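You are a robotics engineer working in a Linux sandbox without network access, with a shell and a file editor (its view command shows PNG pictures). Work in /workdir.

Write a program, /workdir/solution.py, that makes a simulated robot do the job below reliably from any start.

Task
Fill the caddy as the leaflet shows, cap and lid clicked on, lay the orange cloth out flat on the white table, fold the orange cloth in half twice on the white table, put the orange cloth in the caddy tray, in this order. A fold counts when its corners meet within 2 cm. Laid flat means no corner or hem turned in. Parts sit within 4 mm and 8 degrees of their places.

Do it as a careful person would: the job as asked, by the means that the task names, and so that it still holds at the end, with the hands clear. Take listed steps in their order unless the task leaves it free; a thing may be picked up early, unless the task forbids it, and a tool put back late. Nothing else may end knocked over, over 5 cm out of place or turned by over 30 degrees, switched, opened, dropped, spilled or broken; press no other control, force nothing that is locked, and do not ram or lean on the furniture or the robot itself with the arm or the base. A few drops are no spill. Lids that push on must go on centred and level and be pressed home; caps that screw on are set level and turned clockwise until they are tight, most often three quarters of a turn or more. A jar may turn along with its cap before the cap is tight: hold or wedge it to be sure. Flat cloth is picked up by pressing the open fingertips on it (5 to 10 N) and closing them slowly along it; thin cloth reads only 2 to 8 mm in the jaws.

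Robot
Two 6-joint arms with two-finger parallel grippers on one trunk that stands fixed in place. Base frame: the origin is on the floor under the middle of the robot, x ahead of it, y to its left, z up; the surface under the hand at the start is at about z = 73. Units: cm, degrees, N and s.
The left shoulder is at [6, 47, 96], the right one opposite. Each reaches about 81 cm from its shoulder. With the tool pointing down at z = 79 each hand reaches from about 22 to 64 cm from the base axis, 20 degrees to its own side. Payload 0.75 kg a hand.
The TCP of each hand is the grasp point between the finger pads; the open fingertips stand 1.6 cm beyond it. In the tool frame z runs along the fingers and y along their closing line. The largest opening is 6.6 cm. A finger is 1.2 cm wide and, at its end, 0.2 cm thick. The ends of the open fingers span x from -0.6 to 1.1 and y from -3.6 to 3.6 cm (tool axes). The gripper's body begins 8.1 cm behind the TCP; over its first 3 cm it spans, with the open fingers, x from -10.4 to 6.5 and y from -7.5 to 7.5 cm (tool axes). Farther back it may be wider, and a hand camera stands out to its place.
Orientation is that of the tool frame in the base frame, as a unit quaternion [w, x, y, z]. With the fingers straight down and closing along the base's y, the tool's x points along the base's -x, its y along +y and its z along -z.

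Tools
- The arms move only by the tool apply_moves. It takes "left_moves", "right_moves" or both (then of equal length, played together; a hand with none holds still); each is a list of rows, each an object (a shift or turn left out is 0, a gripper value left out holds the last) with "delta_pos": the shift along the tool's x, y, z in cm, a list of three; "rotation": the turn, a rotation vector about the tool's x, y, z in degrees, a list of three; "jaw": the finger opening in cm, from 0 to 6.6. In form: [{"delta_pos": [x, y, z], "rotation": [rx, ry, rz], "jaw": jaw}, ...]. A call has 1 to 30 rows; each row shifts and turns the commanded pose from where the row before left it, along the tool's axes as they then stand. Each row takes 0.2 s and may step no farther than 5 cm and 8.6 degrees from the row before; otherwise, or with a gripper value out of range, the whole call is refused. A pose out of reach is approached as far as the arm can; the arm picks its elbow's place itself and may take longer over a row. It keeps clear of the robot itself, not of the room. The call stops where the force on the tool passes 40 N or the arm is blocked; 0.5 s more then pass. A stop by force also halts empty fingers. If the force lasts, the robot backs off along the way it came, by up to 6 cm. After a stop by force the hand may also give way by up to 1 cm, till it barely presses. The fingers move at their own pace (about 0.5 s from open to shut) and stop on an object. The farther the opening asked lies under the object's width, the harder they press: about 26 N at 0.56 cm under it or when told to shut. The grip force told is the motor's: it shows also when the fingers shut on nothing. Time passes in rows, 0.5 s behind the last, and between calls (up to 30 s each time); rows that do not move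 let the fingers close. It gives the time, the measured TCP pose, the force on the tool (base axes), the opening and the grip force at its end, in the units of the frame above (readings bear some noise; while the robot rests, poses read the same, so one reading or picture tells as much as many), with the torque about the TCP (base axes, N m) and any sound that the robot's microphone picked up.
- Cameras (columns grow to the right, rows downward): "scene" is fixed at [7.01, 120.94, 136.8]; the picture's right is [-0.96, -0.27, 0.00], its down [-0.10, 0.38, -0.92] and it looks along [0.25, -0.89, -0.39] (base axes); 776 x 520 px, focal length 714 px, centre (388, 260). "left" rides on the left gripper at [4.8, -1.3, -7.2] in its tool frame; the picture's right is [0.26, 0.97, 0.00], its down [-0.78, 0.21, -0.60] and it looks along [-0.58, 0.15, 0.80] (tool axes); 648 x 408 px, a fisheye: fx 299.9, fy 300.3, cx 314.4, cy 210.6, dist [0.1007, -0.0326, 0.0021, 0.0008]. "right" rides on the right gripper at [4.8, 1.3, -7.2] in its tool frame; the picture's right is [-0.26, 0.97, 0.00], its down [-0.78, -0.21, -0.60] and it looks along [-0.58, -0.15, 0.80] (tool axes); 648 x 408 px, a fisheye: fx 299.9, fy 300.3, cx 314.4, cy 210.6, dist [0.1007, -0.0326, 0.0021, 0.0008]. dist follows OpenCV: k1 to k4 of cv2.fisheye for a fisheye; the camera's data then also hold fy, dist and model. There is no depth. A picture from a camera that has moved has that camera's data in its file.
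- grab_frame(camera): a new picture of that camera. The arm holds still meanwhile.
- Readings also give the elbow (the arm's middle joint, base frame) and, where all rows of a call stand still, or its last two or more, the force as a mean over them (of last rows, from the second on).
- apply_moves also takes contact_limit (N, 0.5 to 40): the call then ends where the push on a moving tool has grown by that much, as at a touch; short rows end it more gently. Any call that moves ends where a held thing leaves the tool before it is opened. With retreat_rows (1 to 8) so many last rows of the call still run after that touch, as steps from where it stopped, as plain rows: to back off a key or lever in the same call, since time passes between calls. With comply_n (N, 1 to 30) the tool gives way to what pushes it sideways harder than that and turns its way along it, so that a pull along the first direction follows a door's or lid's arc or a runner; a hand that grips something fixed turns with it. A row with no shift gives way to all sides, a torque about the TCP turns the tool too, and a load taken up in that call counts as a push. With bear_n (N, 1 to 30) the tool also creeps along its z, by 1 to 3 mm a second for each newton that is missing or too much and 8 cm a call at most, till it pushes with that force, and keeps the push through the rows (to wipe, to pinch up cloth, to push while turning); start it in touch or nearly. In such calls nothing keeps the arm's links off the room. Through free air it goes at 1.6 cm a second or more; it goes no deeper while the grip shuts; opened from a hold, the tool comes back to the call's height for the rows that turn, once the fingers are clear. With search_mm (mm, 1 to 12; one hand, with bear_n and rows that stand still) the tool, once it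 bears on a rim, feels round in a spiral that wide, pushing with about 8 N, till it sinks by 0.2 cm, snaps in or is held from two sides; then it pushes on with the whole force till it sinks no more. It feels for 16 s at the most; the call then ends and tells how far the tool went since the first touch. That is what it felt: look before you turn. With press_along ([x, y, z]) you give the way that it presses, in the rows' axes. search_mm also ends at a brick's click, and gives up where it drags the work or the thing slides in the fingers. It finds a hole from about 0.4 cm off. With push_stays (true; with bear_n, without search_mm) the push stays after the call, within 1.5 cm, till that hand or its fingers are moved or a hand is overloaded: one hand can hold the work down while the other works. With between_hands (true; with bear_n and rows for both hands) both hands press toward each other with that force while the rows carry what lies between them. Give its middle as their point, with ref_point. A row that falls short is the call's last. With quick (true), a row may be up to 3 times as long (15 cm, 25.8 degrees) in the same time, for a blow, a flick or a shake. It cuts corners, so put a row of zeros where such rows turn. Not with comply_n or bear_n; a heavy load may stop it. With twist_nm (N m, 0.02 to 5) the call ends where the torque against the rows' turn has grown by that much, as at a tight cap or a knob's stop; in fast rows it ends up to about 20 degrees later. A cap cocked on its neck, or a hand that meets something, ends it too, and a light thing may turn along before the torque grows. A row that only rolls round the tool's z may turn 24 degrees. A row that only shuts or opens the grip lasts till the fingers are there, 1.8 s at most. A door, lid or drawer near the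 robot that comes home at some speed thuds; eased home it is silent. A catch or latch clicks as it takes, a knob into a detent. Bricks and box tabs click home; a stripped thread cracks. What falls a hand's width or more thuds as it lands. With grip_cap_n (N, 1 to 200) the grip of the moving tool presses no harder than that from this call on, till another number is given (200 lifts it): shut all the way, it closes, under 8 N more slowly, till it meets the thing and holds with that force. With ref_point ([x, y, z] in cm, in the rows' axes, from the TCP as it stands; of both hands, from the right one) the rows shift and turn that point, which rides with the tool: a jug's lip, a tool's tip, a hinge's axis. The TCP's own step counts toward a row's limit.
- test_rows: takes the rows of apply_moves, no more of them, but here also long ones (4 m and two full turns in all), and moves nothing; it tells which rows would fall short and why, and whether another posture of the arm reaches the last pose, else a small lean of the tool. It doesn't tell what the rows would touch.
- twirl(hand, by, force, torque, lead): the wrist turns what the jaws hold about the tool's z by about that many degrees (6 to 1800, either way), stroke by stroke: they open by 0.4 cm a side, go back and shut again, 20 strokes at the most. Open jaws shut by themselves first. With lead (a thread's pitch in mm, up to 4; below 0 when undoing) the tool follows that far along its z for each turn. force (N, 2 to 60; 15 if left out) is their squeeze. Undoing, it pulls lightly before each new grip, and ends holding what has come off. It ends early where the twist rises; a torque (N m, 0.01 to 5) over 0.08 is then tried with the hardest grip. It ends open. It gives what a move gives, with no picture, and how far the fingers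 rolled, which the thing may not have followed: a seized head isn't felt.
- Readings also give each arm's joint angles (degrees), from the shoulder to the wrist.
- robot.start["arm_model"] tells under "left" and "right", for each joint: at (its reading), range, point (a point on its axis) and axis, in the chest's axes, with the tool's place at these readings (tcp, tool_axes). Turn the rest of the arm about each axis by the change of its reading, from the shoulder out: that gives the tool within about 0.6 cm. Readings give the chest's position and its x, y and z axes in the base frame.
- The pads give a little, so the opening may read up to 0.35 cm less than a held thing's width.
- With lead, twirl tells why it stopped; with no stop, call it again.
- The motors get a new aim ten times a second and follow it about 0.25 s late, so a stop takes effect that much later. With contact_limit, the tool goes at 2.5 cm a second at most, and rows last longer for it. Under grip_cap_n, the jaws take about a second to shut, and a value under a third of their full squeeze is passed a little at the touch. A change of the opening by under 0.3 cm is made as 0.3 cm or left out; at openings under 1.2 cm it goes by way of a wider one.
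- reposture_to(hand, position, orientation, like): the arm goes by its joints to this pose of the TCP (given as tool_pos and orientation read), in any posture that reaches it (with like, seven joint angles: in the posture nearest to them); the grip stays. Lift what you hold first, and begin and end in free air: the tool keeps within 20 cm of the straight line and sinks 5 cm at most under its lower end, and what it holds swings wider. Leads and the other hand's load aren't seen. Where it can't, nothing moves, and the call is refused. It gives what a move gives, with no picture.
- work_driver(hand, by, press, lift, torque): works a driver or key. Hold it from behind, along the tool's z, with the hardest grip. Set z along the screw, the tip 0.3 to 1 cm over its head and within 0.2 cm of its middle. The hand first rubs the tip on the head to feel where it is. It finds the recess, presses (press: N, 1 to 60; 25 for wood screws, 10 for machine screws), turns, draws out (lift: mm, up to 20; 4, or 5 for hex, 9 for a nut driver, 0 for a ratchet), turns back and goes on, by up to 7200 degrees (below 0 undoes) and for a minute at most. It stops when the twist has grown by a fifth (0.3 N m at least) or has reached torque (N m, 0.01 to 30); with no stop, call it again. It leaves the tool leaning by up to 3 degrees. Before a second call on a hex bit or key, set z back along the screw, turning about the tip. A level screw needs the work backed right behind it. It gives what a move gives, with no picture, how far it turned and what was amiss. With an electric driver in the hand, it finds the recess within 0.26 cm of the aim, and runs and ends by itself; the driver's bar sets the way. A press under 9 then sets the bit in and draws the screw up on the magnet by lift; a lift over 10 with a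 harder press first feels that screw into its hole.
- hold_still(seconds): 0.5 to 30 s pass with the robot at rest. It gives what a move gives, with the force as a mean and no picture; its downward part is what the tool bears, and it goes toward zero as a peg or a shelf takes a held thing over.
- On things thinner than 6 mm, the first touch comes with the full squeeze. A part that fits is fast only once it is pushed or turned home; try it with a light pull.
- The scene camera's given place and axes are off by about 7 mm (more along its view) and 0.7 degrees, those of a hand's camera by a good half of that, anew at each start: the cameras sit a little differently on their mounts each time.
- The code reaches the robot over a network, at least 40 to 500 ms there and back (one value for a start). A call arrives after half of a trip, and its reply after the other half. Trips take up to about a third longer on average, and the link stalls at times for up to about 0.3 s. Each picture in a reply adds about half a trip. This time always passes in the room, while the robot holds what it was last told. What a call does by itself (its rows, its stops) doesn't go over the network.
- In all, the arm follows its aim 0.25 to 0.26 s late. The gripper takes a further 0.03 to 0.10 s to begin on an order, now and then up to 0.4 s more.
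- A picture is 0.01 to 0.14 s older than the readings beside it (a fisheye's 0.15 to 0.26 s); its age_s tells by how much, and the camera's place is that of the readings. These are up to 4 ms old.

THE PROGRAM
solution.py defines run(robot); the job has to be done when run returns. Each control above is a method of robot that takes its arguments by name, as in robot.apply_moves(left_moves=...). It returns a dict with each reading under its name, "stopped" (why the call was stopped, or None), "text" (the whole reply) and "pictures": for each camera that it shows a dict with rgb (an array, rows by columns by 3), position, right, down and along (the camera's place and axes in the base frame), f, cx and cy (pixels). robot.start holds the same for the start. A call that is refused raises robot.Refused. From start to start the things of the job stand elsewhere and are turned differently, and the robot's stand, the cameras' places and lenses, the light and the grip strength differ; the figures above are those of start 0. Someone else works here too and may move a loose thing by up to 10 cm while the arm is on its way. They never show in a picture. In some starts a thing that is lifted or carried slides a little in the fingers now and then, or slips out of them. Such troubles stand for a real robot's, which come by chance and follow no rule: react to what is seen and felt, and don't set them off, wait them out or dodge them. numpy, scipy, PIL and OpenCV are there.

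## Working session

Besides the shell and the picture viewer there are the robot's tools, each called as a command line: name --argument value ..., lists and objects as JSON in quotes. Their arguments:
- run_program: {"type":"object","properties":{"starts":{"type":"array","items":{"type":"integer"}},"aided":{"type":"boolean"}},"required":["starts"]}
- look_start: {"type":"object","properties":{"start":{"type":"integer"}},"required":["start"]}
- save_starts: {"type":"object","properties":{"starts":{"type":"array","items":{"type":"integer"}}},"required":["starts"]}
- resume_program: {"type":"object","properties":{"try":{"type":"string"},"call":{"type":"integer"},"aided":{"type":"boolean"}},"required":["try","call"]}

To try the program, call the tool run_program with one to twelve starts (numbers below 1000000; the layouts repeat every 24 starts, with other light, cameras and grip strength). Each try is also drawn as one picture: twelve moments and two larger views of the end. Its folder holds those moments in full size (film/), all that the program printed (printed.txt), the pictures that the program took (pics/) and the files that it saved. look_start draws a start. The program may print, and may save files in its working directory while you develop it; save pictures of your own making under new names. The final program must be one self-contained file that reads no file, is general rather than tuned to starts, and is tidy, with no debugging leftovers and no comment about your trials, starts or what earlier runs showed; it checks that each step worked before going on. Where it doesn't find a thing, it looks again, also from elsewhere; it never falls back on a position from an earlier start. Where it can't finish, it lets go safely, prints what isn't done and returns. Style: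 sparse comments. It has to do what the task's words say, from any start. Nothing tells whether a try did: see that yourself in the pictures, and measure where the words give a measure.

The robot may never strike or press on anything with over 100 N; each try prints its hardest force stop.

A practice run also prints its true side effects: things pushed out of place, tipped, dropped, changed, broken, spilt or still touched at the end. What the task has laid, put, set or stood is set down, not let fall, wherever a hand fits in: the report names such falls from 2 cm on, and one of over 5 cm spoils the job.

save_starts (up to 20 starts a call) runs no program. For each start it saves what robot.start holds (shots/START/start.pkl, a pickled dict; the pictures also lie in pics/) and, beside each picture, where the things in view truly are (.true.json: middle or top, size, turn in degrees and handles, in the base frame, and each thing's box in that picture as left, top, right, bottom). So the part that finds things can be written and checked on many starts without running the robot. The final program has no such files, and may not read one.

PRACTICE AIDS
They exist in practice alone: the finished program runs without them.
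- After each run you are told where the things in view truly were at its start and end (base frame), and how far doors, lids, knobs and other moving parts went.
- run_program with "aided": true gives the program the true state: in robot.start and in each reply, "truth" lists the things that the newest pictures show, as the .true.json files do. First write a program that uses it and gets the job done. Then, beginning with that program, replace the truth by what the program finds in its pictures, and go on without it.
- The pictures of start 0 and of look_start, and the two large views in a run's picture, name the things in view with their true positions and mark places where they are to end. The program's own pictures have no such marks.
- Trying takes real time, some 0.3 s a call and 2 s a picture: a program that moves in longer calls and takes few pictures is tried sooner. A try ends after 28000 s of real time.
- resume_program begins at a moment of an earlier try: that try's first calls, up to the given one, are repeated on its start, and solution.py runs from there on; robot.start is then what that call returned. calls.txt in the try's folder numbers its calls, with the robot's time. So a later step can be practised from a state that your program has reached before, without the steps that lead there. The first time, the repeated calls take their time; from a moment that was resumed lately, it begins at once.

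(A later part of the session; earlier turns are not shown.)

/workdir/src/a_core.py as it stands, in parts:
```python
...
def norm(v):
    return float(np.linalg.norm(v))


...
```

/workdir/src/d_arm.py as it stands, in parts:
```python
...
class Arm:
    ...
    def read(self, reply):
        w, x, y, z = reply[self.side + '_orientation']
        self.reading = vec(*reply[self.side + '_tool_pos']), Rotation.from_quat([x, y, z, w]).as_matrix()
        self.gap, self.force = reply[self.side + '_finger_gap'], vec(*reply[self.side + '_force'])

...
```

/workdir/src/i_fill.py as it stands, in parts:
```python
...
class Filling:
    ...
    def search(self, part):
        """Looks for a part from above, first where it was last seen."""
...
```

```bash
cd /workdir && cat > tmp/ft.py <<'E'
import sys,re,glob,numpy as np
np.set_printoptions(precision=1,suppress=True,linewidth=200)
def C(l):
    if 'SURVEY' in l: return np.array(list(map(float,re.search(r'\[([^\]]*)\]',l).group(1).split()))).reshape(4,3)
    v=re.findall(r'\[([^\]]*)\]',l.split('|')[-1]) if '|' in l else []
    return np.array([list(map(float,x.split())) for x in v]) if len(v)==4 else None
def v(a): return '(%.1f,%.1f)'%(a[0],a[1])
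which=sys.argv[2]
for d in sorted(glob.glob('runs/%s_start*'%sys.argv[1])):
    L=open(d+'/notes.txt').read().split('\n'); mode=0; out=[]; last=None
    for i,l in enumerate(L):
        w=l.split(); c=C(l) if w else None
        if len(w)<2: continue
        if w[1]=='SURVEY':
            if mode==0: flat=c; sn=w[2]
        if w[1]=='Hem' and mode==0: 
            if w[2]=='l': hs=[]
            hs.append('%s d%s i%s lv%s g%s'%(w[2],w[w.index('depth')+1],w[w.index('inset')+1],w[w.index('level')+1],w[-1]))
        if w[1]=='land' and w[2]=='l' and mode==0:
            mode=1; o=np.argsort(flat[:,0]); n=sorted(o[:2],key=lambda k:-flat[k,1]); f=sorted(o[2:],key=lambda k:-flat[k,1])
            out.append('\n%s #%s [%s] F1 %s near %s %s sides %.1f %.1f z %s\n     '%(d[-3:],sn,w[0],hs,v(flat[n[0]]),v(flat[n[1]]),flat[f[0],0]-flat[n[0],0],flat[f[1],0]-flat[n[1],0],flat[n+f,2]-73))
        if mode==1:
            if c is not None and w[1] in('down','released','landed','SURVEY'):
                out.append('%s L%s R%s'%(w[1][:4]+(w[2]+w[3]+' cr'+l.split('creased')[1].split()[0] if w[1]=='landed' else ''),v(c[f[0]]-c[n[0]]),v(c[f[1]]-c[n[1]])) + (' nb%s%s'%(v(c[n[0]]),v(c[n[1]])) if w[1] in('down','released') else '')+';')
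            if w[1]=='FOLD1':
                out.append('=>'+w[2])
                if w[2]!='True': mode=0
            if w[1]=='box': out.append(' '.join(w[1:7])); mode=0
    print(' '.join(out),end='')
E
python tmp/ft.py 062 1
```

```text
197 #4 [245] F1 ['l d2.39 i3.25 lv-0.01 g0.2', 'r d2.11 i3.72 lv0.44 g0.2'] near (29.0,21.7) (27.0,-5.3) sides 25.8 26.0 z [0.5 0.1 0.6 1.2]
      down L(5.5,-0.3) R(3.4,2.7) nb(29.9,21.2)(27.4,-5.7); rele L(4.2,-0.3) R(6.1,1.0) nb(29.8,21.1)(21.8,-5.0); landl0 cr2.69 L(4.2,-0.3) R(6.1,1.0); landl1 cr0.65 L(-2.1,0.5) R(0.6,2.6); landr0 cr0.0 L(-2.1,0.5) R(0.6,2.6); =>True SURV L(-2.1,0.5) R(0.6,2.6); box 28.14 x 13.83 fill 0.890 
197 #6 [315] F1 ['l d3.76 i5.5 lv0.01 g0.3'] near (31.0,-2.3) (30.3,-4.8) sides 6.3 9.1 z [0.4 0.1 1.2 0.1]
      down L(-1.5,3.1) R(-2.1,8.0) nb(40.2,22.7)(42.8,16.9); rele L(-0.5,3.2) R(0.8,2.0) nb(39.1,22.7)(39.9,22.9); SURV L(-0.5,3.2) R(0.8,2.0); box 15.84 x 13.84 fill 0.922 
197 #16 [552] F1 ['l d1.65 i2.36 lv0.03 g0.38', 'r d2.03 i3.55 lv0.43 g0.23'] near (26.6,23.7) (25.9,-2.7) sides 25.6 25.3 z [0.1 1.  1.5 1.3]
      down L(2.4,-0.1) R(3.9,1.2) nb(27.4,23.3)(28.4,-3.0); rele L(0.2,-2.0) R(-1.7,2.2) nb(25.7,23.4)(28.1,-3.2); landl0 cr3.21 L(0.1,-2.0) R(-1.7,2.2); landl1 cr4.72 L(5.4,0.5) R(-0.7,1.6); landl2 cr0.0 L(-1.4,0.8) R(-4.4,2.2); landr0 cr1.7 L(-1.4,0.8) R(-4.4,2.2); landr1 cr1.42 L(-1.4,0.8) R(-4.3,2.2); landr2 cr1.19 L(-1.3,0.8) R(-4.4,1.6); =>True SURV L(-1.3,0.8) R(-4.4,1.6); box 29.39 x 14.95 fill 0.890
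198 #4 [185] F1 ['l d2.47 i2.78 lv-0.01 g0.17', 'r d2.3 i2.91 lv0.42 g0.19'] near (25.9,19.4) (25.7,-7.6) sides 27.3 26.2 z [0.4 0.9 0.9 1.3]
      down L(2.7,-0.1) R(2.7,1.8) nb(27.1,18.7)(27.3,-8.2); rele L(1.4,-0.2) R(1.8,1.9) nb(27.9,19.5)(21.8,-6.7); landl0 cr3.89 L(1.4,-0.2) R(1.8,1.9); landl1 cr0.0 L(-0.1,-0.2) R(1.7,1.8); landr0 cr0.0 L(-0.1,-0.2) R(1.7,1.8); =>True SURV L(-0.1,-0.2) R(1.7,1.8); box 28.02 x 13.47 fill 0.982 
198 #6 [255] F1 ['l d3.76 i5.51 lv-0.14 g0.36'] near (29.8,-0.8) (27.9,-2.4) sides 8.2 10.0 z [0.3 0.7 0.1 0.2]
      down L(1.0,4.1) R(0.8,5.9) nb(37.1,18.5)(37.3,16.6); rele L(1.0,2.8) R(0.5,2.1) nb(37.0,21.4)(37.6,22.0); SURV L(1.0,2.8) R(0.5,2.1); box 14.61 x 14.19 fill 0.954 
198 #16 [446] F1 ['l d2.65 i2.49 lv0.01 g0.17', 'r d2.17 i3.51 lv0.43 g0.22'] near (25.0,18.6) (25.7,-8.5) sides 27.6 26.1 z [0.2 0.8 0.3 1. ]
      down L(2.7,0.6) R(5.3,1.8) nb(27.2,17.8)(26.8,-9.1); rele L(0.2,-0.3) R(4.1,1.4) nb(28.2,18.2)(21.9,-8.1); landl0 cr0.57 L(0.2,-0.3) R(4.1,1.4); landr0 cr2.76 L(0.2,-0.3) R(4.1,1.4); landr1 cr3.47 L(0.3,-0.3) R(1.8,1.5); landr2 cr2.27 L(0.2,-0.5) R(1.8,0.8); landr3 cr2.43 L(0.2,-0.5) R(1.7,0.7); =>True SURV L(0.2,-0.5) R(1.7,0.7); box 28.73 x 13.64 fill 0.966 
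198 #18 [531] F1 ['l d3.75 i5.52 lv-0.16 g0.19'] near (29.7,-0.6) (28.0,-1.2) sides 5.4 7.2 z [1.2 0.6 0.2 0.9]
      down L(-3.2,3.2) R(-1.4,3.0) nb(38.0,21.0)(36.3,20.7); rele L(-2.9,1.4) R(-1.2,1.9) nb(37.5,23.1)(36.0,22.2); SURV L(-2.9,1.4) R(-1.2,1.9); box 14.13 x 14.07 fill 0.967
199 #6 [227] F1 ['l d2.5 i2.9 lv-0.03 g0.2', 'r d2.25 i2.68 lv0.34 g0.2'] near (26.6,15.5) (25.7,-11.5) sides 26.9 26.2 z [0.1 0.1 0.2 1.5]
      down L(4.7,-0.8) R(3.6,-0.6) nb(25.5,16.6)(27.4,-10.1); rele L(4.8,-0.3) R(8.0,1.0) nb(21.5,16.2)(24.5,-10.3); landl0 cr1.0 L(4.8,-0.3) R(8.0,1.0); landl1 cr1.49 L(4.8,-0.2) R(8.1,1.0); landl2 cr2.44 L(4.4,-0.1) R(8.1,0.7); landl3 cr3.07 L(4.5,1.0) R(8.1,0.3); =>False
200 #6 [229] F1 ['l d2.6 i3.27 lv-0.05 g0.32', 'r d2.9 i3.18 lv0.26 g0.22'] near (24.1,13.0) (27.8,-13.6) sides 26.9 24.8 z [0.3 0.1 0.1 1.7]
      down L(1.2,0.3) R(4.1,2.7) nb(26.6,13.0)(27.2,-14.0); rele L(0.8,0.1) R(0.8,1.8) nb(22.6,12.0)(25.5,-15.0); landl0 cr1.05 L(0.8,0.1) R(0.8,1.8); landl1 cr0.72 L(0.5,0.1) R(0.8,1.7); landr0 cr1.31 L(0.5,0.1) R(0.8,1.7); landr1 cr1.27 L(0.5,0.1) R(0.8,1.5); =>True SURV L(0.5,0.1) R(0.8,1.5); box 28.15 x 13.72 fill 0.968 
200 #8 [286] F1 ['l d3.67 i5.31 lv0.07 g0.32'] near (28.6,25.0) (28.1,24.9) sides 0.9 0.7 z [0.4 0.2 0.2 0.1]
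      down L(1.3,-2.7) R(0.7,-5.4) nb(28.8,26.0)(28.1,25.7); rele L(0.3,-0.7) R(0.0,-0.4) nb(28.8,26.0)(28.1,25.7); SURV L(0.3,-0.7) R(0.0,-0.4); box 14.74 x 14.08 fill 0.944
201 #6 [253] F1 ['l d2.06 i2.95 lv-0.05 g0.42', 'r d1.88 i2.84 lv0.46 g0.23'] near (26.6,14.3) (26.1,-12.5) sides 25.8 26.2 z [0.1 0.1 1.4 1.3]
      down L(8.0,0.0) R(2.0,-0.1) nb(23.8,14.2)(26.6,-12.4); rele L(6.0,1.3) R(6.8,0.8) nb(21.8,13.7)(22.7,-12.6); landl0 cr0.0 L(5.9,1.3) R(6.8,0.8); landr0 cr3.16 L(5.9,1.3) R(6.8,0.8); landr1 cr0.0 L(5.1,1.6) R(8.0,1.2); =>True SURV L(5.1,1.6) R(8.0,1.2); box 29.30 x 13.21 fill 0.827 
201 #15 [435] F1 ['l d2.66 i2.76 lv-0.02 g0.29', 'r d2.08 i3.27 lv0.52 g0.16'] near (25.7,15.2) (26.4,-11.1) sides 26.0 26.4 z [0.1 1.4 1.4 0.2]
      down L(5.1,1.2) R(1.7,-0.6) nb(24.8,14.7)(27.8,-10.5); rele L(0.7,0.0) R(0.2,-0.3) nb(22.8,15.9)(22.6,-10.5); landl0 cr0.77 L(0.7,0.0) R(0.2,-0.3); landl1 cr0.69 L(0.2,-0.2) R(0.2,-0.3); landr0 cr0.0 L(0.2,-0.2) R(0.2,-0.3); =>True SURV L(0.2,-0.2) R(0.2,-0.3); box 28.76 x 13.92 fill 0.961 
201 #17 [488] F1 ['l d3.28 i5.23 lv-0.05 g0.2'] near (29.1,-2.8) (29.4,-3.1) sides 1.7 1.6 z [1.1 1.1 0.1 0.6]
      down L(-2.6,3.3) R(-1.5,2.3) nb(33.9,21.1)(33.0,22.0); rele L(-0.7,0.7) R(-0.3,-0.8) nb(32.0,23.7)(31.6,25.0); SURV L(-0.7,0.7) R(-0.3,-0.8); box 15.34 x 14.33 fill 0.891
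202 #5 [203] F1 ['l d2.3 i2.99 lv0.01 g0.17', 'r d1.9 i2.8 lv0.28 g0.22'] near (28.6,14.8) (26.7,-11.4) sides 25.9 25.6 z [0.8 0.1 0.1 1.3]
      down L(1.8,0.2) R(3.2,0.6) nb(29.8,13.6)(28.4,-12.5); rele L(-0.8,-0.6) R(2.8,-0.1) nb(25.1,13.8)(24.0,-12.7); landl0 cr2.09 L(-0.8,-0.6) R(2.8,-0.1); landl1 cr0.84 L(-0.7,-0.7) R(2.8,-0.1); landr0 cr2.59 L(-0.7,-0.7) R(2.8,-0.1); landr1 cr0.0 L(-0.7,-0.8) R(1.1,-0.5); =>True SURV L(-0.7,-0.8) R(1.1,-0.5); box 28.57 x 13.54 fill 0.940 
202 #7 [264] F1 ['l d3.67 i5.58 lv-0.06 g0.28'] near (28.3,24.2) (28.4,-1.9) sides 0.7 1.0 z [1.1 0.1 0.9 0.1]
      down L(0.7,0.6) R(1.8,0.9) nb(28.6,25.1)(30.0,23.8); rele L(0.7,0.7) R(1.7,1.2) nb(28.4,24.8)(29.0,23.8); SURV L(0.7,0.7) R(1.7,1.2); box 14.41 x 13.90 fill 0.929 
202 #13 [399] F1 ['l d1.16 i2.96 lv0.05 g0.87', 'r d2.21 i3.12 lv0.32 g0.17'] near (27.7,14.8) (27.1,-12.1) sides 25.6 26.5 z [0.1 0.1 1.4 0.7]
      down L(3.2,0.5) R(1.5,-0.2) nb(26.0,15.1)(29.0,-11.6); rele L(0.7,-0.3) R(1.5,-0.8) nb(26.8,15.9)(23.3,-10.5); landl0 cr0.0 L(0.7,-0.3) R(1.5,-0.8); landr0 cr0.0 L(0.7,-0.3) R(1.5,-0.8); =>True SURV L(0.7,-0.3) R(1.5,-0.8); box 28.49 x 13.64 fill 0.964 
202 #15 [444] F1 ['l d3.35 i5.36 lv-0.09 g0.22'] near (27.6,-1.6) (29.1,-2.5) sides 7.5 6.6 z [0.1 0.5 0.1 1.9]
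      down L(-1.3,3.6) R(-3.0,0.8) nb(36.0,19.0)(38.2,21.1); rele L(-1.5,1.3) R(-2.7,-1.0) nb(36.3,21.4)(37.8,23.0); SURV L(-1.5,1.3) R(-2.7,-1.0); box 15.26 x 13.79 fill 0.894
203 #4 [197] F1 ['l d1.69 i2.65 lv-0.06 g0.14', 'r d3.29 i3.76 lv0.68 g0.2'] near (28.8,21.3) (27.4,-5.8) sides 26.9 26.0 z [0.1 0.7 0.8 1.7]
      down L(2.6,0.9) R(3.8,1.8) nb(28.4,20.1)(29.2,-6.9); rele L(-1.5,0.0) R(-3.6,1.9) nb(27.5,20.0)(27.6,-7.0); landl0 cr0.0 L(-1.5,0.0) R(-3.6,1.9); landr0 cr4.59 L(-1.5,0.0) R(-3.6,1.9); landr1 cr6.49 L(-1.4,-0.1) R(-3.0,0.3); landr2 cr5.49 L(-1.4,-0.1) R(-3.3,0.5); landr3 cr5.21 L(-1.4,-0.1) R(-3.4,0.5); =>False 
203 #14 [470] F1 ['l d2.32 i2.57 lv-0.09 g0.2', 'r d2.13 i2.88 lv0.62 g0.17'] near (25.0,19.8) (24.0,-6.4) sides 27.4 27.5 z [0.1 0.1 0.1 0.3]
      down L(3.9,-0.2) R(2.1,-0.9) nb(25.4,22.0)(26.2,-4.1); rele L(1.2,-0.9) R(1.0,-0.4) nb(25.2,22.4)(23.0,-3.9); landl0 cr1.29 L(1.2,-0.9) R(1.0,-0.4); landl1 cr1.1 L(0.2,-0.6) R(1.0,-0.4); landr0 cr1.58 L(0.2,-0.6) R(1.0,-0.4); landr1 cr0.0 L(0.2,-0.5) R(1.0,-0.5); =>True SURV L(0.2,-0.5) R(1.0,-0.5); box 28.18 x 13.79 fill 0.975 
203 #16 [531] F1 ['l d3.81 i5.69 lv-0.01 g0.42'] near (29.3,-4.5) (30.3,-4.9) sides 2.1 1.4 z [0.1 0.1 0.1 1.5]
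      down L(-2.9,1.8) R(-2.3,0.4) nb(34.4,20.3)(34.1,21.2); rele L(-0.8,-0.3) R(-2.4,-2.0) nb(32.3,22.4)(33.8,23.7); SURV L(-0.8,-0.3) R(-2.4,-2.0); box 15.06 x 14.99 fill 0.859
204 #15 [319] F1 ['l d1.25 i2.88 lv0.13 g0.22', 'r d1.26 i3.17 lv0.48 g0.22'] near (31.7,17.4) (31.2,-9.7) sides 25.9 26.0 z [0.1 0.2 0.1 0.5]
      down L(2.8,-0.4) R(4.0,2.6) nb(32.5,17.3)(29.3,-9.5); rele L(0.7,-0.3) R(3.5,0.9) nb(31.5,17.0)(26.6,-9.0); landl0 cr3.12 L(0.7,-0.3) R(3.5,0.9); landl1 cr0.0 L(-2.1,-0.1) R(2.5,0.5); landr0 cr0.0 L(-2.1,-0.1) R(2.5,0.5); =>True SURV L(-2.1,-0.1) R(2.5,0.5); box 28.30 x 13.13 fill 0.797
205 #5 [221] F1 ['l d2.56 i2.89 lv-0.02 g0.22', 'r d2.12 i3.22 lv0.48 g0.29'] near (26.1,18.0) (26.3,-9.1) sides 26.9 25.7 z [0.2 0.1 0.1 1.5]
      down L(3.7,0.0) R(2.7,2.8) nb(27.2,18.0)(26.3,-8.6); rele L(1.1,-0.7) R(0.4,0.9) nb(23.9,18.1)(22.7,-9.1); landl0 cr3.43 L(1.1,-0.7) R(0.4,0.9); landl1 cr1.73 L(-1.1,-2.6) R(0.4,0.8); landl2 cr1.63 L(-1.4,-2.6) R(0.5,0.8); landr0 cr1.09 L(-1.4,-2.6) R(0.5,0.8); landr1 cr1.01 L(-1.3,-2.7) R(0.4,0.9); =>True SURV L(-1.3,-2.7) R(0.4,0.9); box 27.48 x 14.04 fill 0.899 
205 #7 [294] F1 ['l d3.72 i5.39 lv0.02 g0.31'] near (27.7,-0.6) (27.1,-1.4) sides 7.6 6.3 z [0.2 0.1 0.4 2. ]
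      down L(0.6,6.0) R(-0.6,4.1) nb(34.0,17.4)(33.4,17.0); rele L(-0.2,1.1) R(-1.8,-0.9) nb(34.8,22.3)(34.5,22.1); SURV L(-0.2,1.1) R(-1.8,-0.9); box 14.46 x 14.01 fill 0.905 
205 #14 [397] F1 ['l d3.03 i2.63 lv-0.01 g0.17', 'r d1.69 i3.44 lv0.48 g0.58'] near (24.5,18.5) (26.0,-9.0) sides 27.7 25.2 z [0.1 0.1 0.1 1.2]
      down L(4.7,-1.2) R(1.9,0.6) nb(27.2,19.6)(27.7,-8.0); rele L(0.5,-0.6) R(-1.0,0.9) nb(27.3,19.6)(26.7,-7.9); landl0 cr1.15 L(0.5,-0.6) R(-1.0,0.9); landl1 cr0.6 L(0.0,-0.4) R(-1.0,0.9); landr0 cr5.08 L(0.0,-0.4) R(-1.0,0.9); landr1 cr0.46 L(-0.1,-0.4) R(-0.4,0.2); =>True SURV L(-0.1,-0.4) R(-0.4,0.2); box 28.34 x 13.66 fill 0.967 
205 #16 [465] F1 ['l d3.77 i5.24 lv0.03 g0.2'] near (28.2,25.3) (28.0,-1.6) sides 0.1 0.4 z [1.  0.1 0.1 0.1]
      down L(0.2,0.4) R(1.3,0.0) nb(28.0,26.8)(28.7,23.8); rele L(0.1,0.4) R(1.1,-0.5) nb(28.0,26.8)(28.3,25.4); SURV L(0.1,0.4) R(1.1,-0.5); box 14.20 x 13.80 fill 0.970
207 #5 [215] F1 ['l d2.26 i2.94 lv0.28 g0.18', 'r d2.83 i3.17 lv0.08 g0.21'] near (26.2,16.0) (26.2,-11.2) sides 27.6 27.3 z [0.2 0.2 0.2 0.2]
      down L(4.2,-1.3) R(3.9,-0.5) nb(26.7,16.2)(27.7,-10.7); rele L(-0.4,-1.6) R(-1.4,0.2) nb(21.5,16.0)(25.6,-11.0); landl0 cr0.0 L(-0.4,-1.6) R(-1.4,0.2); landr0 cr3.76 L(-0.4,-1.6) R(-1.4,0.2); landr1 cr0.0 L(-0.4,-1.5) R(-2.1,-0.2); =>True SURV L(-0.4,-1.5) R(-2.1,-0.2); box 28.05 x 14.01 fill 0.881 
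207 #7 [282] F1 ['l d4.1 i5.55 lv0.18 g0.23'] near (29.0,27.2) (29.3,25.8) sides 5.9 3.5 z [0.2 1.9 0.1 0.1]
      down L(4.4,-4.2) R(1.7,-1.4) nb(29.1,26.2)(29.7,24.9); rele L(4.5,-0.6) R(1.1,2.6) nb(29.1,26.2)(29.7,24.9); SURV L(4.5,-0.6) R(1.1,2.6); box 14.58 x 14.26 fill 0.879
208 #7 [243] F1 ['l d2.51 i2.98 lv0.02 g0.19', 'r d1.99 i2.56 lv0.14 g0.19'] near (28.8,16.3) (26.7,-10.7) sides 26.4 25.3 z [0.9 0.6 0.4 1.3]
      down L(2.6,-2.8) R(2.3,0.0) nb(29.9,15.9)(28.4,-11.2); rele L(-0.7,-1.5) R(0.6,0.0) nb(26.9,16.6)(23.1,-10.6); landl0 cr4.57 L(-0.7,-1.5) R(0.6,0.0); landl1 cr0.69 L(-2.6,-1.3) R(0.5,-0.2); landr0 cr0.92 L(-2.6,-1.3) R(0.5,-0.2); landr1 cr0.0 L(-2.6,-1.2) R(-0.1,-0.1); =>True SURV L(-2.6,-1.2) R(-0.1,-0.1); box 29.00 x 13.81 fill 0.903 
208 #13 [379] F1 ['l d2.4 i3.26 lv-0.03 g0.15', 'r d2.77 i3.36 lv0.2 g0.25'] near (25.6,11.6) (26.7,-14.8) sides 26.9 26.1 z [0.6 0.1 0.1 1.3]
      down L(2.9,0.4) R(2.9,1.5) nb(26.9,12.0)(27.2,-14.3); rele L(0.2,-0.6) R(0.4,0.3) nb(25.7,12.2)(25.5,-14.1); landl0 cr0.54 L(0.2,-0.6) R(0.4,0.3); landr0 cr2.36 L(0.2,-0.6) R(0.4,0.3); landr1 cr0.0 L(0.2,-0.5) R(0.5,0.0); =>True SURV L(0.2,-0.5) R(0.5,0.0); box 27.79 x 13.45 fill 0.970 
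208 #15 [434] F1 ['l d3.17 i5.6 lv-0.19 g0.34'] near (28.4,25.2) (28.2,-1.4) sides 0.3 0.5 z [1.  0.1 1.7 0.4]
      down L(0.3,-0.5) R(0.7,0.5) nb(28.4,24.3)(29.1,19.6); rele L(0.0,-0.5) R(0.7,0.5) nb(28.2,24.4)(28.6,24.4); SURV L(0.0,-0.5) R(0.7,0.5); box 14.00 x 13.80 fill 0.948
213 #8 [285] F1 ['l d3.1 i2.16 lv0.22 g0.22', 'r d2.18 i2.81 lv0.66 g0.26'] near (32.3,15.0) (31.1,-11.6) sides 26.1 25.0 z [0.7 0.9 0.1 1.1]
      down L(3.4,0.0) R(5.0,1.0) nb(33.3,13.6)(29.8,-12.8); rele L(4.8,-0.5) R(5.9,-0.5) nb(30.7,13.5)(25.3,-12.2); landl0 cr4.33 L(4.8,-0.5) R(5.9,-0.5); landl1 cr3.63 L(2.4,-0.5) R(6.3,-0.5); landl2 cr3.97 L(1.3,-0.4) R(6.4,-0.6); landl3 cr3.69 L(2.0,-0.2) R(6.1,-0.6); =>False 
213 #16 [489] F1 ['l d2.88 i2.81 lv0.22 g0.23'] near (31.8,13.4) (31.6,-13.5) sides 26.9 24.6 z [0.6 1.6 1.  1.1]
      down L(0.5,-1.3) R(2.7,0.5) nb(35.8,13.9)(33.5,-12.9); rele L(-1.2,-0.7) R(0.3,1.0) nb(36.1,13.8)(31.6,-13.0); landl0 cr3.61 L(-1.2,-0.7) R(0.3,1.0); landl1 cr0.64 L(-2.8,-0.8) R(0.5,0.9); landr0 cr3.05 L(-2.8,-0.8) R(0.5,0.9); landr1 cr3.88 L(-2.6,-0.9) R(-1.6,0.4); landr2 cr4.46 L(-2.6,-0.8) R(-1.7,0.2); landr3 cr4.44 L(-2.5,-0.8) R(-1.8,0.2); =>False
```

```bash
cd /workdir && grep -h -E "Hem r" runs/062_start*/notes.txt | awk '{for(i=1;i<=NF;i++) if($i=="level") lv=$(i+1); print}' | sed -E 's/.*corner \[ *([-0-9.]+) +([-0-9.]+) *\].*pitch ([-0-9]+).*level ([-0-9.]+).*/\1 \2 p\3 \4/' | sort -n | awk '{printf "%s | ", $0}'; echo; echo; grep -h -E "Hem l" runs/062_start*/notes.txt | sed -E 's/.*corner \[ *([-0-9.]+) +([-0-9.]+) *\].*pitch ([-0-9]+).*level ([-0-9.]+).*/\1 \2 p\3 \4/' | sort -n | awk '{printf "%s | ", $0}'; echo; sed -n '/^173 SURVEY/,/FOLD1/p' runs/062_start198/notes.txt | cut -c1-250; cat tmp/mr.py
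```

```text
25.2 -3.9 p0 0.16 | 26.1 -8.5 p-4 0.27 | 26.4 -7.2 p12 0.29 | 26.6 -5.6 p0 0.24 | 26.9 -5.2 p0 0.03 | 27. -5.3 p0 0.17 | 27.4 -5.7 p0 0.0 | 28.1 -6. p12 0.45 | 28.3 -6.4 p12 0.31 | 30. 11.8 p24 0.48 | 30.8 -9.9 p12 0.16 | 31.1 -14.5 p16 0.17 | 31.2 -6.4 p4 0.43 | 31.3 -7.4 p16 0.34 | 31.5 -9. p16 0.43 | 32.3 -13.7 p12 0.06 | 32.3 9.3 p20 0.54 | 32.8 -3.2 p16 0.18 | 32.8 -9.5 p16 0.35 | 33.4 -13.2 p12 0.17 | 35.3 -15.9 p16 0.31 | 36.4 -12.7 p0 -0.0 | 36.9 -13.8 p20 0.19 | 37.5 -10.5 p20 0.57 | 37.7 -12.9 p24 0.23 | 38. -17.4 p20 0.5 | 50.6 -13. p4 0.47 | 51.2 -7.6 p24 0.48 | 51.3 -5.2 p24 0.43 | 51.6 -8.3 p20 0.62 | 52. -7.8 p24 0.48 | 52.2 -13.5 p20 0.46 | 52.3 -8.9 p20 0.42 | 52.4 -7.9 p20 0.43 | 52.7 -12.7 p16 0.28 | 52.8 -12.6 p12 0.14 | 52.9 -11.8 p24 0.52 | 53.3 -13.7 p20 0.2 | 53.4 -11.3 p16 0.08 | 53.5 -5.5 p28 0.44 | 53.5 -8.2 p28 0.26 | 53.9 -12.4 p12 0.34 | 54. -13.1 p16 0.32 | 54.2 -8.7 p4 0.03 | 54.3 -7.4 p28 0.68 | 54.4 -10.5 p8 0.33 | 55.4 -22.5 p-4 0.32 | 56.4 -8.7 p32 0.54 | 57.3 -9.3 p28 0.48 | 57.5 -13.3 p24 0.65 | 58.4 -11.5 p24 0.66 | 60. -5.7 p28 0.5 | 

26.3 0.1 p8 0.04 | 26.9 19.2 p4 -0.04 | 27. -1.4 p0 0.02 | 27.6 -1.5 p0 0.03 | 27.6 -1.9 p0 -0.09 | 28.2 -1.4 p0 -0.19 | 28.5 -1.9 p0 -0.14 | 28.6 -2.3 p0 -0.06 | 28.7 -2.5 p0 0.07 | 28.9 -1.6 p0 -0.16 | 29.6 -4.9 p4 -0.01 | 29.8 -3.3 p0 -0.05 | 29.8 12.5 p0 -0.12 | 30. -9.2 p20 0.41 | 30.1 17.3 p0 -0.01 | 30.4 -6.9 p8 -0.01 | 30.8 10.7 p0 -0.14 | 31.6 10.8 p0 -0.08 | 32.1 -3.6 p8 0.01 | 32.2 14.1 p0 -0.04 | 32.6 13.7 p0 0.2 | 33. 18.9 p0 0.01 | 33.7 1.2 p0 0.18 | 33.8 8. p0 -0.04 | 34. 23.4 p12 0.06 | 35.5 20.1 p0 -0.05 | 37.3 17.3 p12 0.01 | 38. 16.7 p0 -0.05 | 38.1 15.1 p0 0.01 | 38.8 14.6 p0 -0.04 | 38.9 14.4 p0 0.0 | 46.1 -4.5 p-32 0.22 | 46.2 19.6 p0 -0.04 | 48.4 30.3 p0 0.01 | 49.7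 30. p0 0.0 | 50.8 17.1 p0 -0.05 | 51.8 19. p0 -0.01 | 52.3 15.1 p0 -0.02 | 52.4 19.2 p0 -0.09 | 52.6 13. p4 -0.03 | 52.6 19.6 p0 0.01 | 52.7 3.2 p32 0.34 | 52.8 18.5 p0 -0.02 | 52.9 13.7 p4 -0.05 | 53.1 22.7 p0 0.03 | 53.2 18.7 p0 -0.01 | 53.6 14.4 p12 -0.03 | 53.9 13.2 p12 0.05 | 54.1 14.9 p12 0.28 | 54.2 21.3 p0 -0.01 | 54.8 14.5 p8 0.01 | 55.6 13.8 p12 0.02 | 56.1 17.7 p0 -0.06 | 57.1 18.5 p4 0.0 | 57.6 17.4 p16 0.13 | 59.3 14.5 p24 0.22 | 59.7 14.1 p20 0.21 | 62.3 13.1 p28 0.22 | 
173 SURVEY 4 area 1.01 open 0.96 [53.2 18.5 73.9 51.9 -7.5 74.3 25.7 -7.6 73.9 25.9 19.4 73.4] [26.  26.2 27.  27.3 37.4 37.9] sides [26.4 26.6 27.3 27.3] diag [37.9 38.1] stray 0.6 t 986
183   Hem l 0 corner [53.2 18.7] off [-0.4 -0.2  0.1] yaw -92 skew 0 pitch 0 op 3.35 depth 2.47 inset 2.78 level -0.01 margin 0.85 GAP 0.17
183   Hem r 0 corner [52.3 -8.9] off [-0.4  0.4  0.8] yaw 88 skew 0 pitch 20 op 3.85 depth 2.3 inset 2.91 level 0.42 margin 1.2 GAP 0.19
185    land l [27.3 18.6] L [39.6 16.  81. ] 0.17 R [39.4 -5.1 80.8] 0.19 | [40.  18.7 81.6] [39.1 -6.1 81.4] [27.8 -8.3 73.8] [27.1 18.6 73.3]
186    land r [27.2 -8.4] L [39.6 16.  81. ] 0.17 R [39.4 -5.1 80.8] 0.19 | [40.  18.7 81.6] [39.1 -6.1 81.4] [27.8 -8.3 73.8] [27.1 18.6 73.3]
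187    over [array([33.3, 15.9, 80.3]), array([33.1, -5.9, 80.8])] L [33.3 15.7 79.8] 0.17 R [32.8 -5.5 79.4] 0.19 | 
188    land l [27.3 18.6] L [33.3 15.7 79.8] 0.17 R [32.8 -5.5 79.4] 0.19 | [33.2 18.5 80.4] [31.9 -6.5 79.9] [27.8 -8.3 73.8] [27.1 18.6 73.3]
189    land r [27.6 -8.3] L [33.3 15.7 79.8] 0.17 R [32.8 -5.5 79.4] 0.19 | [33.2 18.5 80.4] [31.9 -6.5 79.9] [27.8 -8.3 73.8] [27.1 18.6 73.3]
190    over [array([31.2, 16. , 78.5]), array([31.5, -5.7, 79. ])] L [31.5 15.7 78.6] 0.17 R [31.6 -5.4 78.6] 0.19 | 
194    down [array([30.9, 16. , 74.3]), array([31.1, -5.7, 74.7])] L [30.8 16.  74.2] 0.17 R [31.3 -5.4 74.7] 0.19 | [29.8 18.6 74.7] [30.  -6.4 74.7] [27.3 -8.2 74. ] [27.1 18.7 73.4]
196    released | [29.3 19.3 73.1] [23.6 -4.8 73.2] [21.8 -6.7 73.5] [27.9 19.5 73.5]
199    landed l 0 [27.8 19.1] True creased 3.89 | [29.3 19.3 73.1] [23.6 -4.8 73.2] [21.8 -6.7 73.5] [27.9 19.5 73.5]
202    wipe0 [30.  16.7] 0 0 L [32.6 13.7 73.1] 0.46 | 
207    wipe0 [27.8 19.1] 0 0 L [30.3 16.2 73.1] 0.55 | 
211    landed l 1 [28.3 19.1] True creased 0.0 | [28.2 19.3 73.2] [23.5 -4.9 73.2] [21.8 -6.7 73.5] [28.3 19.5 73.1]
214    landed r 0 [27.6 -8.3] False creased 0.0 | [28.2 19.3 73.2] [23.5 -4.9 73.2] [21.8 -6.7 73.5] [28.3 19.5 73.1]
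214    FOLD1 True | 
import sys; sys.path.insert(0,'/workdir/tmp')
from dev import *
# usage: mr.py cols scale crop|- run:n,lo-hi  (pictures by logged call number)
cols,sc,crop=int(sys.argv[1]),float(sys.argv[2]),sys.argv[3]; ims=[]
for a in sys.argv[4:]:
    run,ns=a.split(':'); d='runs/'+run
    G=[e for e in log(d) if e[1]=='grab_frame']
    files=sorted([f for f in glob.glob(d+'/pics/*.png') if not os.path.basename(f).startswith('000')],key=lambda f:int(os.path.basename(f).split('_')[0]))
    files=files[len(files)-len(G):]; calls=[e[0] for e in G]
    for n in ns.split(','):
        if '-' in n: lo,hi=map(int,n.split('-')); ks=[k for k,c in enumerate(calls) if lo<=c<=hi]
        else: ks=[int(np.argmin([abs(c-int(n)) for c in calls]))]
        for k in ks:
            im=cv2.imread(files[k])
            if 'scene' in files[k]: im=cv2.resize(im[100:406,150:636],(648,408))
            if crop!='-':
                x0,y0,x1,y1=map(int,crop.split(',')); im=im[y0:y1,x0:x1]
            im=np.ascontiguousarray(np.clip((im/255.)**0.85*262,0,255).astype(np.uint8)); cv2.putText(im,run.split('start')[-1]+':'+str(calls[k])+files[k].split('_')[-1][0],(5,20),0,.7,(0,160,0),2); ims.append(im)
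mont(ims,'tmp/m.png',cols,sc)
```

```bash
cd /workdir && cat > tmp/f2t.py <<'E'
import sys,re,glob,numpy as np
np.set_printoptions(precision=1,suppress=True,linewidth=200)
def C(l):
    if 'SURVEY' in l: return np.array(list(map(float,re.search(r'\[([^\]]*)\]',l).group(1).split()))).reshape(4,3)
    v=re.findall(r'\[([^\]]*)\]',l.split('|')[-1]) if '|' in l else []
    return np.array([list(map(float,x.split())) for x in v]) if len(v)==4 else None
def v(a): return '(%.1f,%.1f)'%(a[0],a[1])
def mx(c): return max(np.linalg.norm(a-b) for a in c for b in c)
for d in sorted(glob.glob('runs/%s_start*'%sys.argv[1])):
    L=open(d+'/notes.txt').read().split('\n'); mode=0; out=[]
    for i,l in enumerate(L):
        w=l.split(); c=C(l) if w else None
        if len(w)<2: continue
        if w[1]=='SURVEY' and mode==0: pre=c; sn=w[2]
        if w[1]=='down' and l.count('array')==2:
            o=np.argsort(pre[:,0]); n=sorted(o[:2],key=lambda k:-pre[k,1]); f=sorted(o[2:],key=lambda k:-pre[k,1]); order=[n[0],f[0],f[1],n[1]]
        if w[1]=='Hem' and w[2]=='l': hem='d%s g%s'%(w[w.index('depth')+1],w[-1])
        if w[1]=='land' and w[2]=='behind':
            mode=1; out.append('\n%s #%s [%s] %s behind %s pre L%s R%s\n   '%(d[-3:],sn,w[0],hem,w[3],v(pre[f[0]]-pre[n[0]]),v(pre[f[1]]-pre[n[1]])))
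        if mode==1:
            if c is not None and w[1] in('released','landed','SURVEY'):
                s=''.join(v(c[k]-c[order[0]]) for k in order[1:])+' M%.1f'%mx(c)
                out.append((w[1][:4]+(w[3]+' cr'+l.split('creased')[1].split()[0][:3] if w[1]=='landed' else '')+(' '+s if s!=last else '')+';') if w[1]!='SURVEY' or s!=last else ''); last=s
            elif w[1]=='down': last=''
            if w[1]=='box': out.append('B%sx%s/%s'%(w[2],w[4],w[6]))
            if w[1]=='slide0': out.append('slide')
            if w[1]=='stow' and w[2]=='up': out.append('STOW')
            if w[0] in('GATED','END'): out.append(w[0]+l[-36:]); mode=0
            if w[1] in('Pinch',) or w[0]=='SHAKE': mode=0
    print(' '.join(out),end='')
E
python tmp/f2t.py 062
```

```text
197 #6 [314] d3.76 g0.3 behind 0.0 pre L(-2.1,0.7) R(0.7,2.5)
    rele (-2.1,1.0)(-1.6,-2.2)(-0.8,-2.0) M4.6;  B15.84x13.84/0.922 land0 cr0.0; land0 cr3.6; land1 cr3.7 (-2.2,0.8)(-1.6,-2.4)(-1.3,-1.7) M3.4; Traceback (most recent call last):
  File "/workdir/tmp/f2t.py", line 23, in <module>
    out.append((w[1][:4]+(w[3]+' cr'+l.split('creased')[1].split()[0][:3] if w[1]=='landed' else '')+(' '+s if s!=last else '')+';') if w[1]!='SURVEY' or s!=last else ''); last=s
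                                     ~~~~~~~~~~~~~~~~~~^^^
IndexError: list index out of range
```

```bash
cd /workdir && sed -i "s/if c is not None and w\[1\] in('released','landed','SURVEY'):/if c is not None and w[1] in('released','landed','SURVEY') and w[2]!='in':/" tmp/f2t.py && python tmp/f2t.py 062; echo; grep -h "landed in tray" runs/062_*/notes.txt | cut -c1-100; sed -n '/FOLD2/,$p' runs/062_start197/notes.txt | head -12 | cut -c1-200
```

```text
197 #6 [314] d3.76 g0.3 behind 0.0 pre L(-2.1,0.7) R(0.7,2.5)
    rele (-2.1,1.0)(-1.6,-2.2)(-0.8,-2.0) M4.6;  B15.84x13.84/0.922 land0 cr0.0; land0 cr3.6; land1 cr3.7 (-2.2,0.8)(-1.6,-2.4)(-1.3,-1.7) M3.4; 
198 #6 [254] d3.76 g0.36 behind 0.0 pre L(-0.1,-0.2) R(1.9,1.6)
    rele (0.1,-0.1)(-1.0,-2.8)(-0.4,-2.2) M3.3;  B14.61x14.19/0.954 land0 cr3.9; land1 cr2.0 (0.1,0.0)(-1.2,-2.1)(-1.1,-1.7) M2.6; land0 cr1.0;  B14.42x14.16/0.972 slide SURV (0.0,0.0)(-1.3,-2.1)(-1.2,-1.7) M2.7; B14.67x14.40/0.945 GATEDGATED [0.1 1.2 2.5 2.5 2.6 2.7] 
198 #18 [530] d3.75 g0.19 behind 0.0 pre L(0.1,-0.5) R(1.7,0.6)
    rele (0.2,-0.4)(2.9,-1.4)(1.4,-2.3) M3.3;  B14.13x14.07/0.967 land0 cr2.8; land1 cr1.9 (0.1,-0.4)(2.7,-1.9)(-0.3,-1.9) M3.3; land0 cr3.0; land1 cr1.1 (0.2,-0.3)(2.7,-1.8)(-0.1,-1.8) M3.2;  B14.62x14.20/0.942 slide SURV (0.1,-0.3)(2.6,-1.7)(-0.2,-1.7) M3.1; B14.45x14.11/0.945 STOW B15.32x14.90/0.865 END1.  ] [0.2 2.8 2.9 3.3 3.5 4.8] 3616
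200 #8 [285] d3.67 g0.32 behind 0.0 pre L(0.5,0.1) R(0.7,1.5)
    rele (0.7,0.3)(1.0,-0.4)(0.0,-0.4) M1.7;  B14.74x14.08/0.944 land0 cr2.3; land1 cr0.7 (0.7,0.3)(0.5,-0.4)(-0.3,-0.5) M1.5; land0 cr0.6;  B14.74x14.13/0.946 slide SURV (0.6,0.3)(0.5,-0.4)(-0.4,-0.4) M1.5; B14.49x14.21/0.957 STOW B15.09x14.89/0.881 END1.2 ] [0.6 0.7 0.9 3.6 4.  4.2] 2249
201 #17 [487] d3.28 g0.2 behind 0.0 pre L(0.2,-0.2) R(0.3,-0.3)
    rele (0.0,-0.2)(0.3,0.6)(0.7,-0.7) M1.5;  B15.34x14.33/0.891 land0 cr0.0; land0 cr1.3;  B15.47x14.35/0.882 slide SURV (0.0,-0.3)(-0.1,0.5)(0.1,-0.8) M1.3; B15.17x14.40/0.918 STOW B14.47x14.16/0.949 END1.2 ] [0.3 0.5 0.6 1.5 1.8 1.9] 3656
202 #7 [263] d3.67 g0.28 behind 0.0 pre L(-0.7,-0.8) R(1.0,-0.6)
    rele (-0.7,-0.7)(1.6,-0.5)(-0.1,-1.7) M2.4;  B14.41x13.90/0.929 land0 cr2.2; land1 cr2.0 (-0.9,-0.7)(1.3,-0.5)(-0.4,-1.7) M2.3; land0 cr4.0; land1 cr3.5 (-0.9,-0.8)(0.9,-0.2)(-0.6,-1.7) M2.1;  
202 #15 [443] d3.35 g0.22 behind 0.0 pre L(0.6,-0.5) R(1.5,-0.9)
    rele (0.3,-0.7)(3.0,0.3)(1.5,-1.3) M3.8;  B15.26x13.79/0.894 land0 cr0.0; land0 cr3.4; land1 cr0.0 (0.0,-0.6)(2.5,1.0)(1.1,-1.1) M3.0;  B15.31x13.88/0.912 slide SURV (-0.1,-0.6)(2.6,1.0)(1.1,-1.1) M3.2; B15.24x13.80/0.922 GATEDGATED [1.2 1.4 2.1 2.7 2.9 3.2]
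203 #16 [530] d3.81 g0.42 behind 0.0 pre L(0.3,-0.5) R(1.0,-0.4)
    rele (-0.1,-0.4)(2.3,1.6)(0.8,0.3) M3.2;  B15.06x14.99/0.859 land0 cr5.5; land1 cr0.0 (-0.4,-0.2)(0.9,2.0)(-1.0,0.9) M2.6; land0 cr0.0;  B14.76x14.47/0.969 slide SURV (-0.3,-0.2)(0.9,2.0)(-1.0,0.9) M2.6; B15.88x14.37/0.931 
205 #7 [293] d3.72 g0.31 behind 0.0 pre L(-1.9,-2.2) R(0.6,0.8)
    rele (-1.9,-2.2)(0.2,-1.1)(-0.1,-1.3) M3.2;  B14.46x14.01/0.905 land0 cr1.4; land1 cr1.3 (-2.6,-2.1)(-0.1,-0.9)(-0.4,-1.0) M3.3; land0 cr1.3;  B14.93x13.65/0.909 slide SURV (-2.5,-2.1)(0.0,-0.9)(-0.4,-0.9) M3.3; B14.83x14.49/0.885 GATEDGATED [0.4 1.6 1.8 2.7 3.  3.3] 
205 #16 [464] d3.77 g0.2 behind 0.0 pre L(-0.1,-0.4) R(-0.4,0.2)
    rele (-0.1,-0.4)(0.2,-1.8)(1.3,-2.3) M2.7;  B14.20x13.80/0.970 land0 cr3.2; land1 cr2.2 (-0.2,-0.4)(-0.3,-1.9)(0.1,-2.1) M2.4; land0 cr2.8; land1 cr2.5 (-0.1,-0.4)(-0.2,-1.9)(0.2,-2.1) M2.4;  B14.19x13.98/0.976 slide SURV (-0.2,-0.5)(-0.2,-2.0)(0.1,-2.2) M2.5; B15.37x13.86/0.972 STOW B15.30x13.77/0.982 END1.7 ] [1.1 1.4 2.4 3.  3.4 3.9] 3222
207 #7 [281] d4.1 g0.23 behind 0.0 pre L(0.3,-1.4) R(-2.1,-0.1)
    rele (0.6,-1.3)(1.7,1.3)(4.5,-0.6) M5.0;  B14.58x14.26/0.879 land0 cr5.7; land1 cr5.6 (0.3,-1.3)(1.5,1.4)(4.2,-0.4) M4.5; 
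208 #15 [433] d3.17 g0.34 behind 0.0 pre L(0.3,-0.5) R(0.5,0.0)
    rele (0.0,-0.5)(1.1,0.5)(0.4,0.0) M1.5;  B14.00x13.80/0.948 land0 cr0.8; land0 cr0.8;  B14.00x13.80/0.951 slide SURV (0.1,-0.5)(1.1,0.5)(0.4,0.0) M1.5; B13.80x13.80/0.958 STOW B14.37x13.66/0.960 END1.9 ] [0.3 1.1 1.2 1.2 1.2 1.6] 3227
603    landed in tray [-6.53 -7.06] [9.07 7.93] 0.79 | [ 39.5 -19.6  73.7] [ 41.4 -17.   74.3] [ 41.
345    landed in tray [-9.38 -8.56] [6.03 7.14] 0.76 | [ 38.4 -23.2  73.8] [ 37.8 -23.6  73.7] [ 36.
537    landed in tray [-5.69 -8.44] [9.81 8.12] 0.77 | [ 41.8 -27.2  73.7] [ 42.  -28.9  74.5] [ 42.
537    landed in tray [-7.13 -8.94] [7.91 7.39] 0.76 | [ 40.3 -19.8  74.8] [ 41.1 -20.9  74.6] [ 40.
480    landed in tray [-6.94 -7.  ] [8.24 8.18] 0.75 | [ 40.8 -32.   74.5] [ 40.7 -31.7  74.6] [ 40.
323    FOLD2 True | 
326 SURVEY 7 area 0.28 open 0.26 [38.6 25.9 74.  39.1 22.7 73.2 39.9 22.9 77.2 40.7 24.9 73.1] [2.5 2.7 3.3 4.1 4.6 4.6]  t 1949
326    box 15.84 x 13.84 fill 0.922 | 
329    landed l 0 [39.5 25.4] True creased 0.0 | [38.6 25.9 74. ] [39.1 22.7 73.2] [39.9 22.9 77.2] [40.7 24.9 73.1]
331    landed l 0 [51.9 21.5] True creased 3.62 | [38.6 25.9 74. ] [39.1 22.7 73.2] [39.9 22.9 77.2] [40.7 24.9 73.1]
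334    wipe0 [49.  19.9] 0 0 L [45.7 18.4 73.4] 0.58 | 
339    wipe0 [51.9 21.5] 0 0 L [48.5 20.  73.2] 0.58 | 
343    landed l 1 [51.4 22. ] True creased 3.76 | [37.7 25.1 74. ] [38.3 21.9 73.2] [38.6 22.6 75.8] [39.9 24.3 73.1]
346 SURVEY 8 area 0.28 open 0.26 [37.7 25.1 74.  38.3 21.9 73.2 38.6 22.6 75.8 39.9 24.3 73.1] [2.5 2.7 2.9 3.2 3.4 3.4]  t 2065
354 STOP stopped in row 8 (right hand): the held thing left the tool; the commanded pose is now the
355 STOP right hand out of reach, approached as far as the arm can: row 3 (row 3: joint 2 at its end (1 is at the shoulder); shor
356    chew L [41.7 22.8 73.2] 0.89 R [45.3 13.1 74.3] 0.20 | 
```

```bash
cd /workdir && cat > tmp/f3t.py <<'E'
import sys,re,glob,numpy as np
np.set_printoptions(precision=1,suppress=True,linewidth=200)
def C(l):
    if 'SURVEY' in l: return np.array(list(map(float,re.search(r'\[([^\]]*)\]',l).group(1).split()))).reshape(4,3)
    v=re.findall(r'\[([^\]]*)\]',l.split('|')[-1]) if '|' in l else []
    return np.array([list(map(float,x.split())) for x in v]) if len(v)==4 else None
def A(l,k=0): return np.array(list(map(float,re.findall(r'\[([^\]\[]*)\]',l)[k].replace(',',' ').split())))
def v(a): return '(%4.1f,%4.1f)'%(a[0],a[1])
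for d in sorted(glob.glob('runs/%s_start*'%sys.argv[1])):
    L=open(d+'/notes.txt').read().split('\n'); mode=0
    for i,l in enumerate(L):
        w=l.split(); c=C(l) if w else None
        if len(w)<2: continue
        if w[1]=='SURVEY' and mode==0: pre=c; sn=w[2]
        if w[1]=='down' and l.count('array')==2:
            o=np.argsort(pre[:,0]); n=sorted(o[:2],key=lambda k:-pre[k,1]); f=sorted(o[2:],key=lambda k:-pre[k,1]); od=[n[0],f[0],f[1],n[1]]
        if w[1]=='landed' and mode==0 and c is not None: last=c
        if w[1]=='Hem' and w[2]=='l': hem=l; dep=float(w[w.index('depth')+1]); ins=float(w[w.index('inset')+1]) ; cor=A(l); gap=w[-1]
        if w[1]=='land' and w[2]=='behind': mode=1; c0=c
        if mode==1:
            if w[1]=='land' and w[2]=='l': tg=A(l); c1=c
            if w[1]=='down': hand=A(l,1); c2=c
            if w[1]=='released':
                mode=0; u=last[od[0],:2]-last[od[3],:2]; u/=np.linalg.norm(u); R=np.array([[u[1],-u[0]],u]); F=lambda p:R@(p[:2])
                print(d[-3:],sn,'g',gap,'d%.1f'%dep,'sk%3.0f'%np.degrees(np.arctan2(u[0],u[1])),'cor-true',v(F(cor)-F(last[od[3]])),v(F(cor)-F(last[od[2]])),'slip1',v(F(c1[od[0]])-F(last[od[0]])),'sight',v(F(tg)-F(c1[od[0]])),'slip2',v(F(c[od[0]])-F(c1[od[0]])),
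                  'hand-bot',v(F(hand)-F(c[od[0]])+(-ins,dep)),'top-hand',v(F(c[od[3]])-F(hand)-(-ins,dep)),v(F(c[od[2]])-F(hand)-(-ins,dep)),'z',c[od[2:],2]-73)
E
python tmp/f3t.py 062
```

```text
197 6 g 0.3 d3.8 sk 17 cor-true ( 0.6, 0.1) ( 1.8,-1.8) slip1 ( 0.3, 3.3) sight (-1.1, 0.4) slip2 (-0.0, 0.1) hand-bot (-0.7, 0.0) top-hand ( 0.5,-2.2) (-0.2,-2.6) z [0.2 4.2]
198 6 g 0.36 d3.8 sk 21 cor-true ( 0.2, 0.1) (-0.3,-1.5) slip1 ( 0.3,-0.5) sight (-0.0, 0.1) slip2 (-0.7, 1.5) hand-bot ( 0.6,-2.1) top-hand (-0.2,-0.1) (-0.6,-0.9) z [1.4 2.5]
198 18 g 0.19 d3.8 sk 14 cor-true ( 0.5,-0.2) (-0.7,-0.8) slip1 ( 0.3,-0.9) sight ( 0.3, 0.2) slip2 (-0.4, 0.4) hand-bot ( 1.2,-0.9) top-hand ( 0.7,-1.0) ( 2.0, 0.2) z [1.1 0.8]
200 8 g 0.32 d3.7 sk -1 cor-true (-0.1,-0.2) (-0.8,-1.7) slip1 ( 0.0, 0.7) sight (-0.0,-0.1) slip2 ( 0.0, 0.1) hand-bot ( 0.1,-0.6) top-hand (-0.1, 0.2) ( 0.9, 0.1) z [0.7 1.6]
201 17 g 0.2 d3.3 sk  4 cor-true ( 0.7,-0.5) ( 0.4,-0.2) slip1 ( 0.5, 0.6) sight (-0.0, 0.3) slip2 (-0.0, 0.1) hand-bot (-0.3,-0.0) top-hand ( 1.1,-0.6) ( 0.6, 0.6) z [1.1 1.2]
202 7 g 0.28 d3.7 sk  1 cor-true ( 0.2,-0.4) (-0.8, 0.2) slip1 ( 0.2, 0.7) sight (-0.4, 0.2) slip2 (-0.1,-0.2) hand-bot ( 0.0, 0.1) top-hand (-0.1,-1.8) ( 1.6,-0.6) z [1.4 1.1]
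202 15 g 0.22 d3.4 sk 16 cor-true ( 0.1,-0.3) (-1.6, 0.2) slip1 ( 0.1,-1.6) sight ( 0.2, 0.5) slip2 ( 0.1, 0.1) hand-bot ( 0.3,-0.2) top-hand ( 1.5,-0.6) ( 2.5, 1.3) z [2.4 1.8]
203 16 g 0.42 d3.8 sk  5 cor-true ( 0.3,-0.4) (-0.7,-0.1) slip1 ( 0.1, 0.1) sight (-0.3,-0.1) slip2 (-0.0, 0.1) hand-bot ( 0.1,-0.5) top-hand ( 0.7, 0.9) ( 2.1, 2.3) z [0.6 1.4]
205 7 g 0.31 d3.7 sk 17 cor-true (-0.1,-0.0) (-0.4,-1.0) slip1 (-0.2,-1.6) sight (-0.6,-0.2) slip2 ( 0.0, 0.0) hand-bot ( 0.0,-0.5) top-hand ( 0.3,-0.8) ( 0.5,-0.5) z [2.6 2.8]
205 16 g 0.2 d3.8 sk -0 cor-true (-0.8, 0.3) (-0.4, 0.1) slip1 (-0.2, 1.4) sight (-0.2,-0.3) slip2 ( 0.0, 0.1) hand-bot ( 0.0,-1.0) top-hand ( 1.2,-1.3) ( 0.2,-0.8) z [1.6 0.8]
207 7 g 0.23 d4.1 sk-14 cor-true (-1.5, 0.4) ( 0.6, 0.1) slip1 ( 0.0,-1.2) sight ( 0.3, 0.5) slip2 ( 0.0, 0.0) hand-bot ( 0.5, 0.1) top-hand ( 3.8,-1.7) ( 1.5, 0.8) z [1.2 2.4]
208 15 g 0.34 d3.2 sk  0 cor-true ( 0.0, 0.0) (-0.5,-0.0) slip1 ( 0.1,-0.9) sight (-0.1, 0.1) slip2 (-0.3, 0.1) hand-bot ( 0.8,-0.3) top-hand (-0.4, 0.3) ( 0.3, 0.8) z [0.9 1.8]
```

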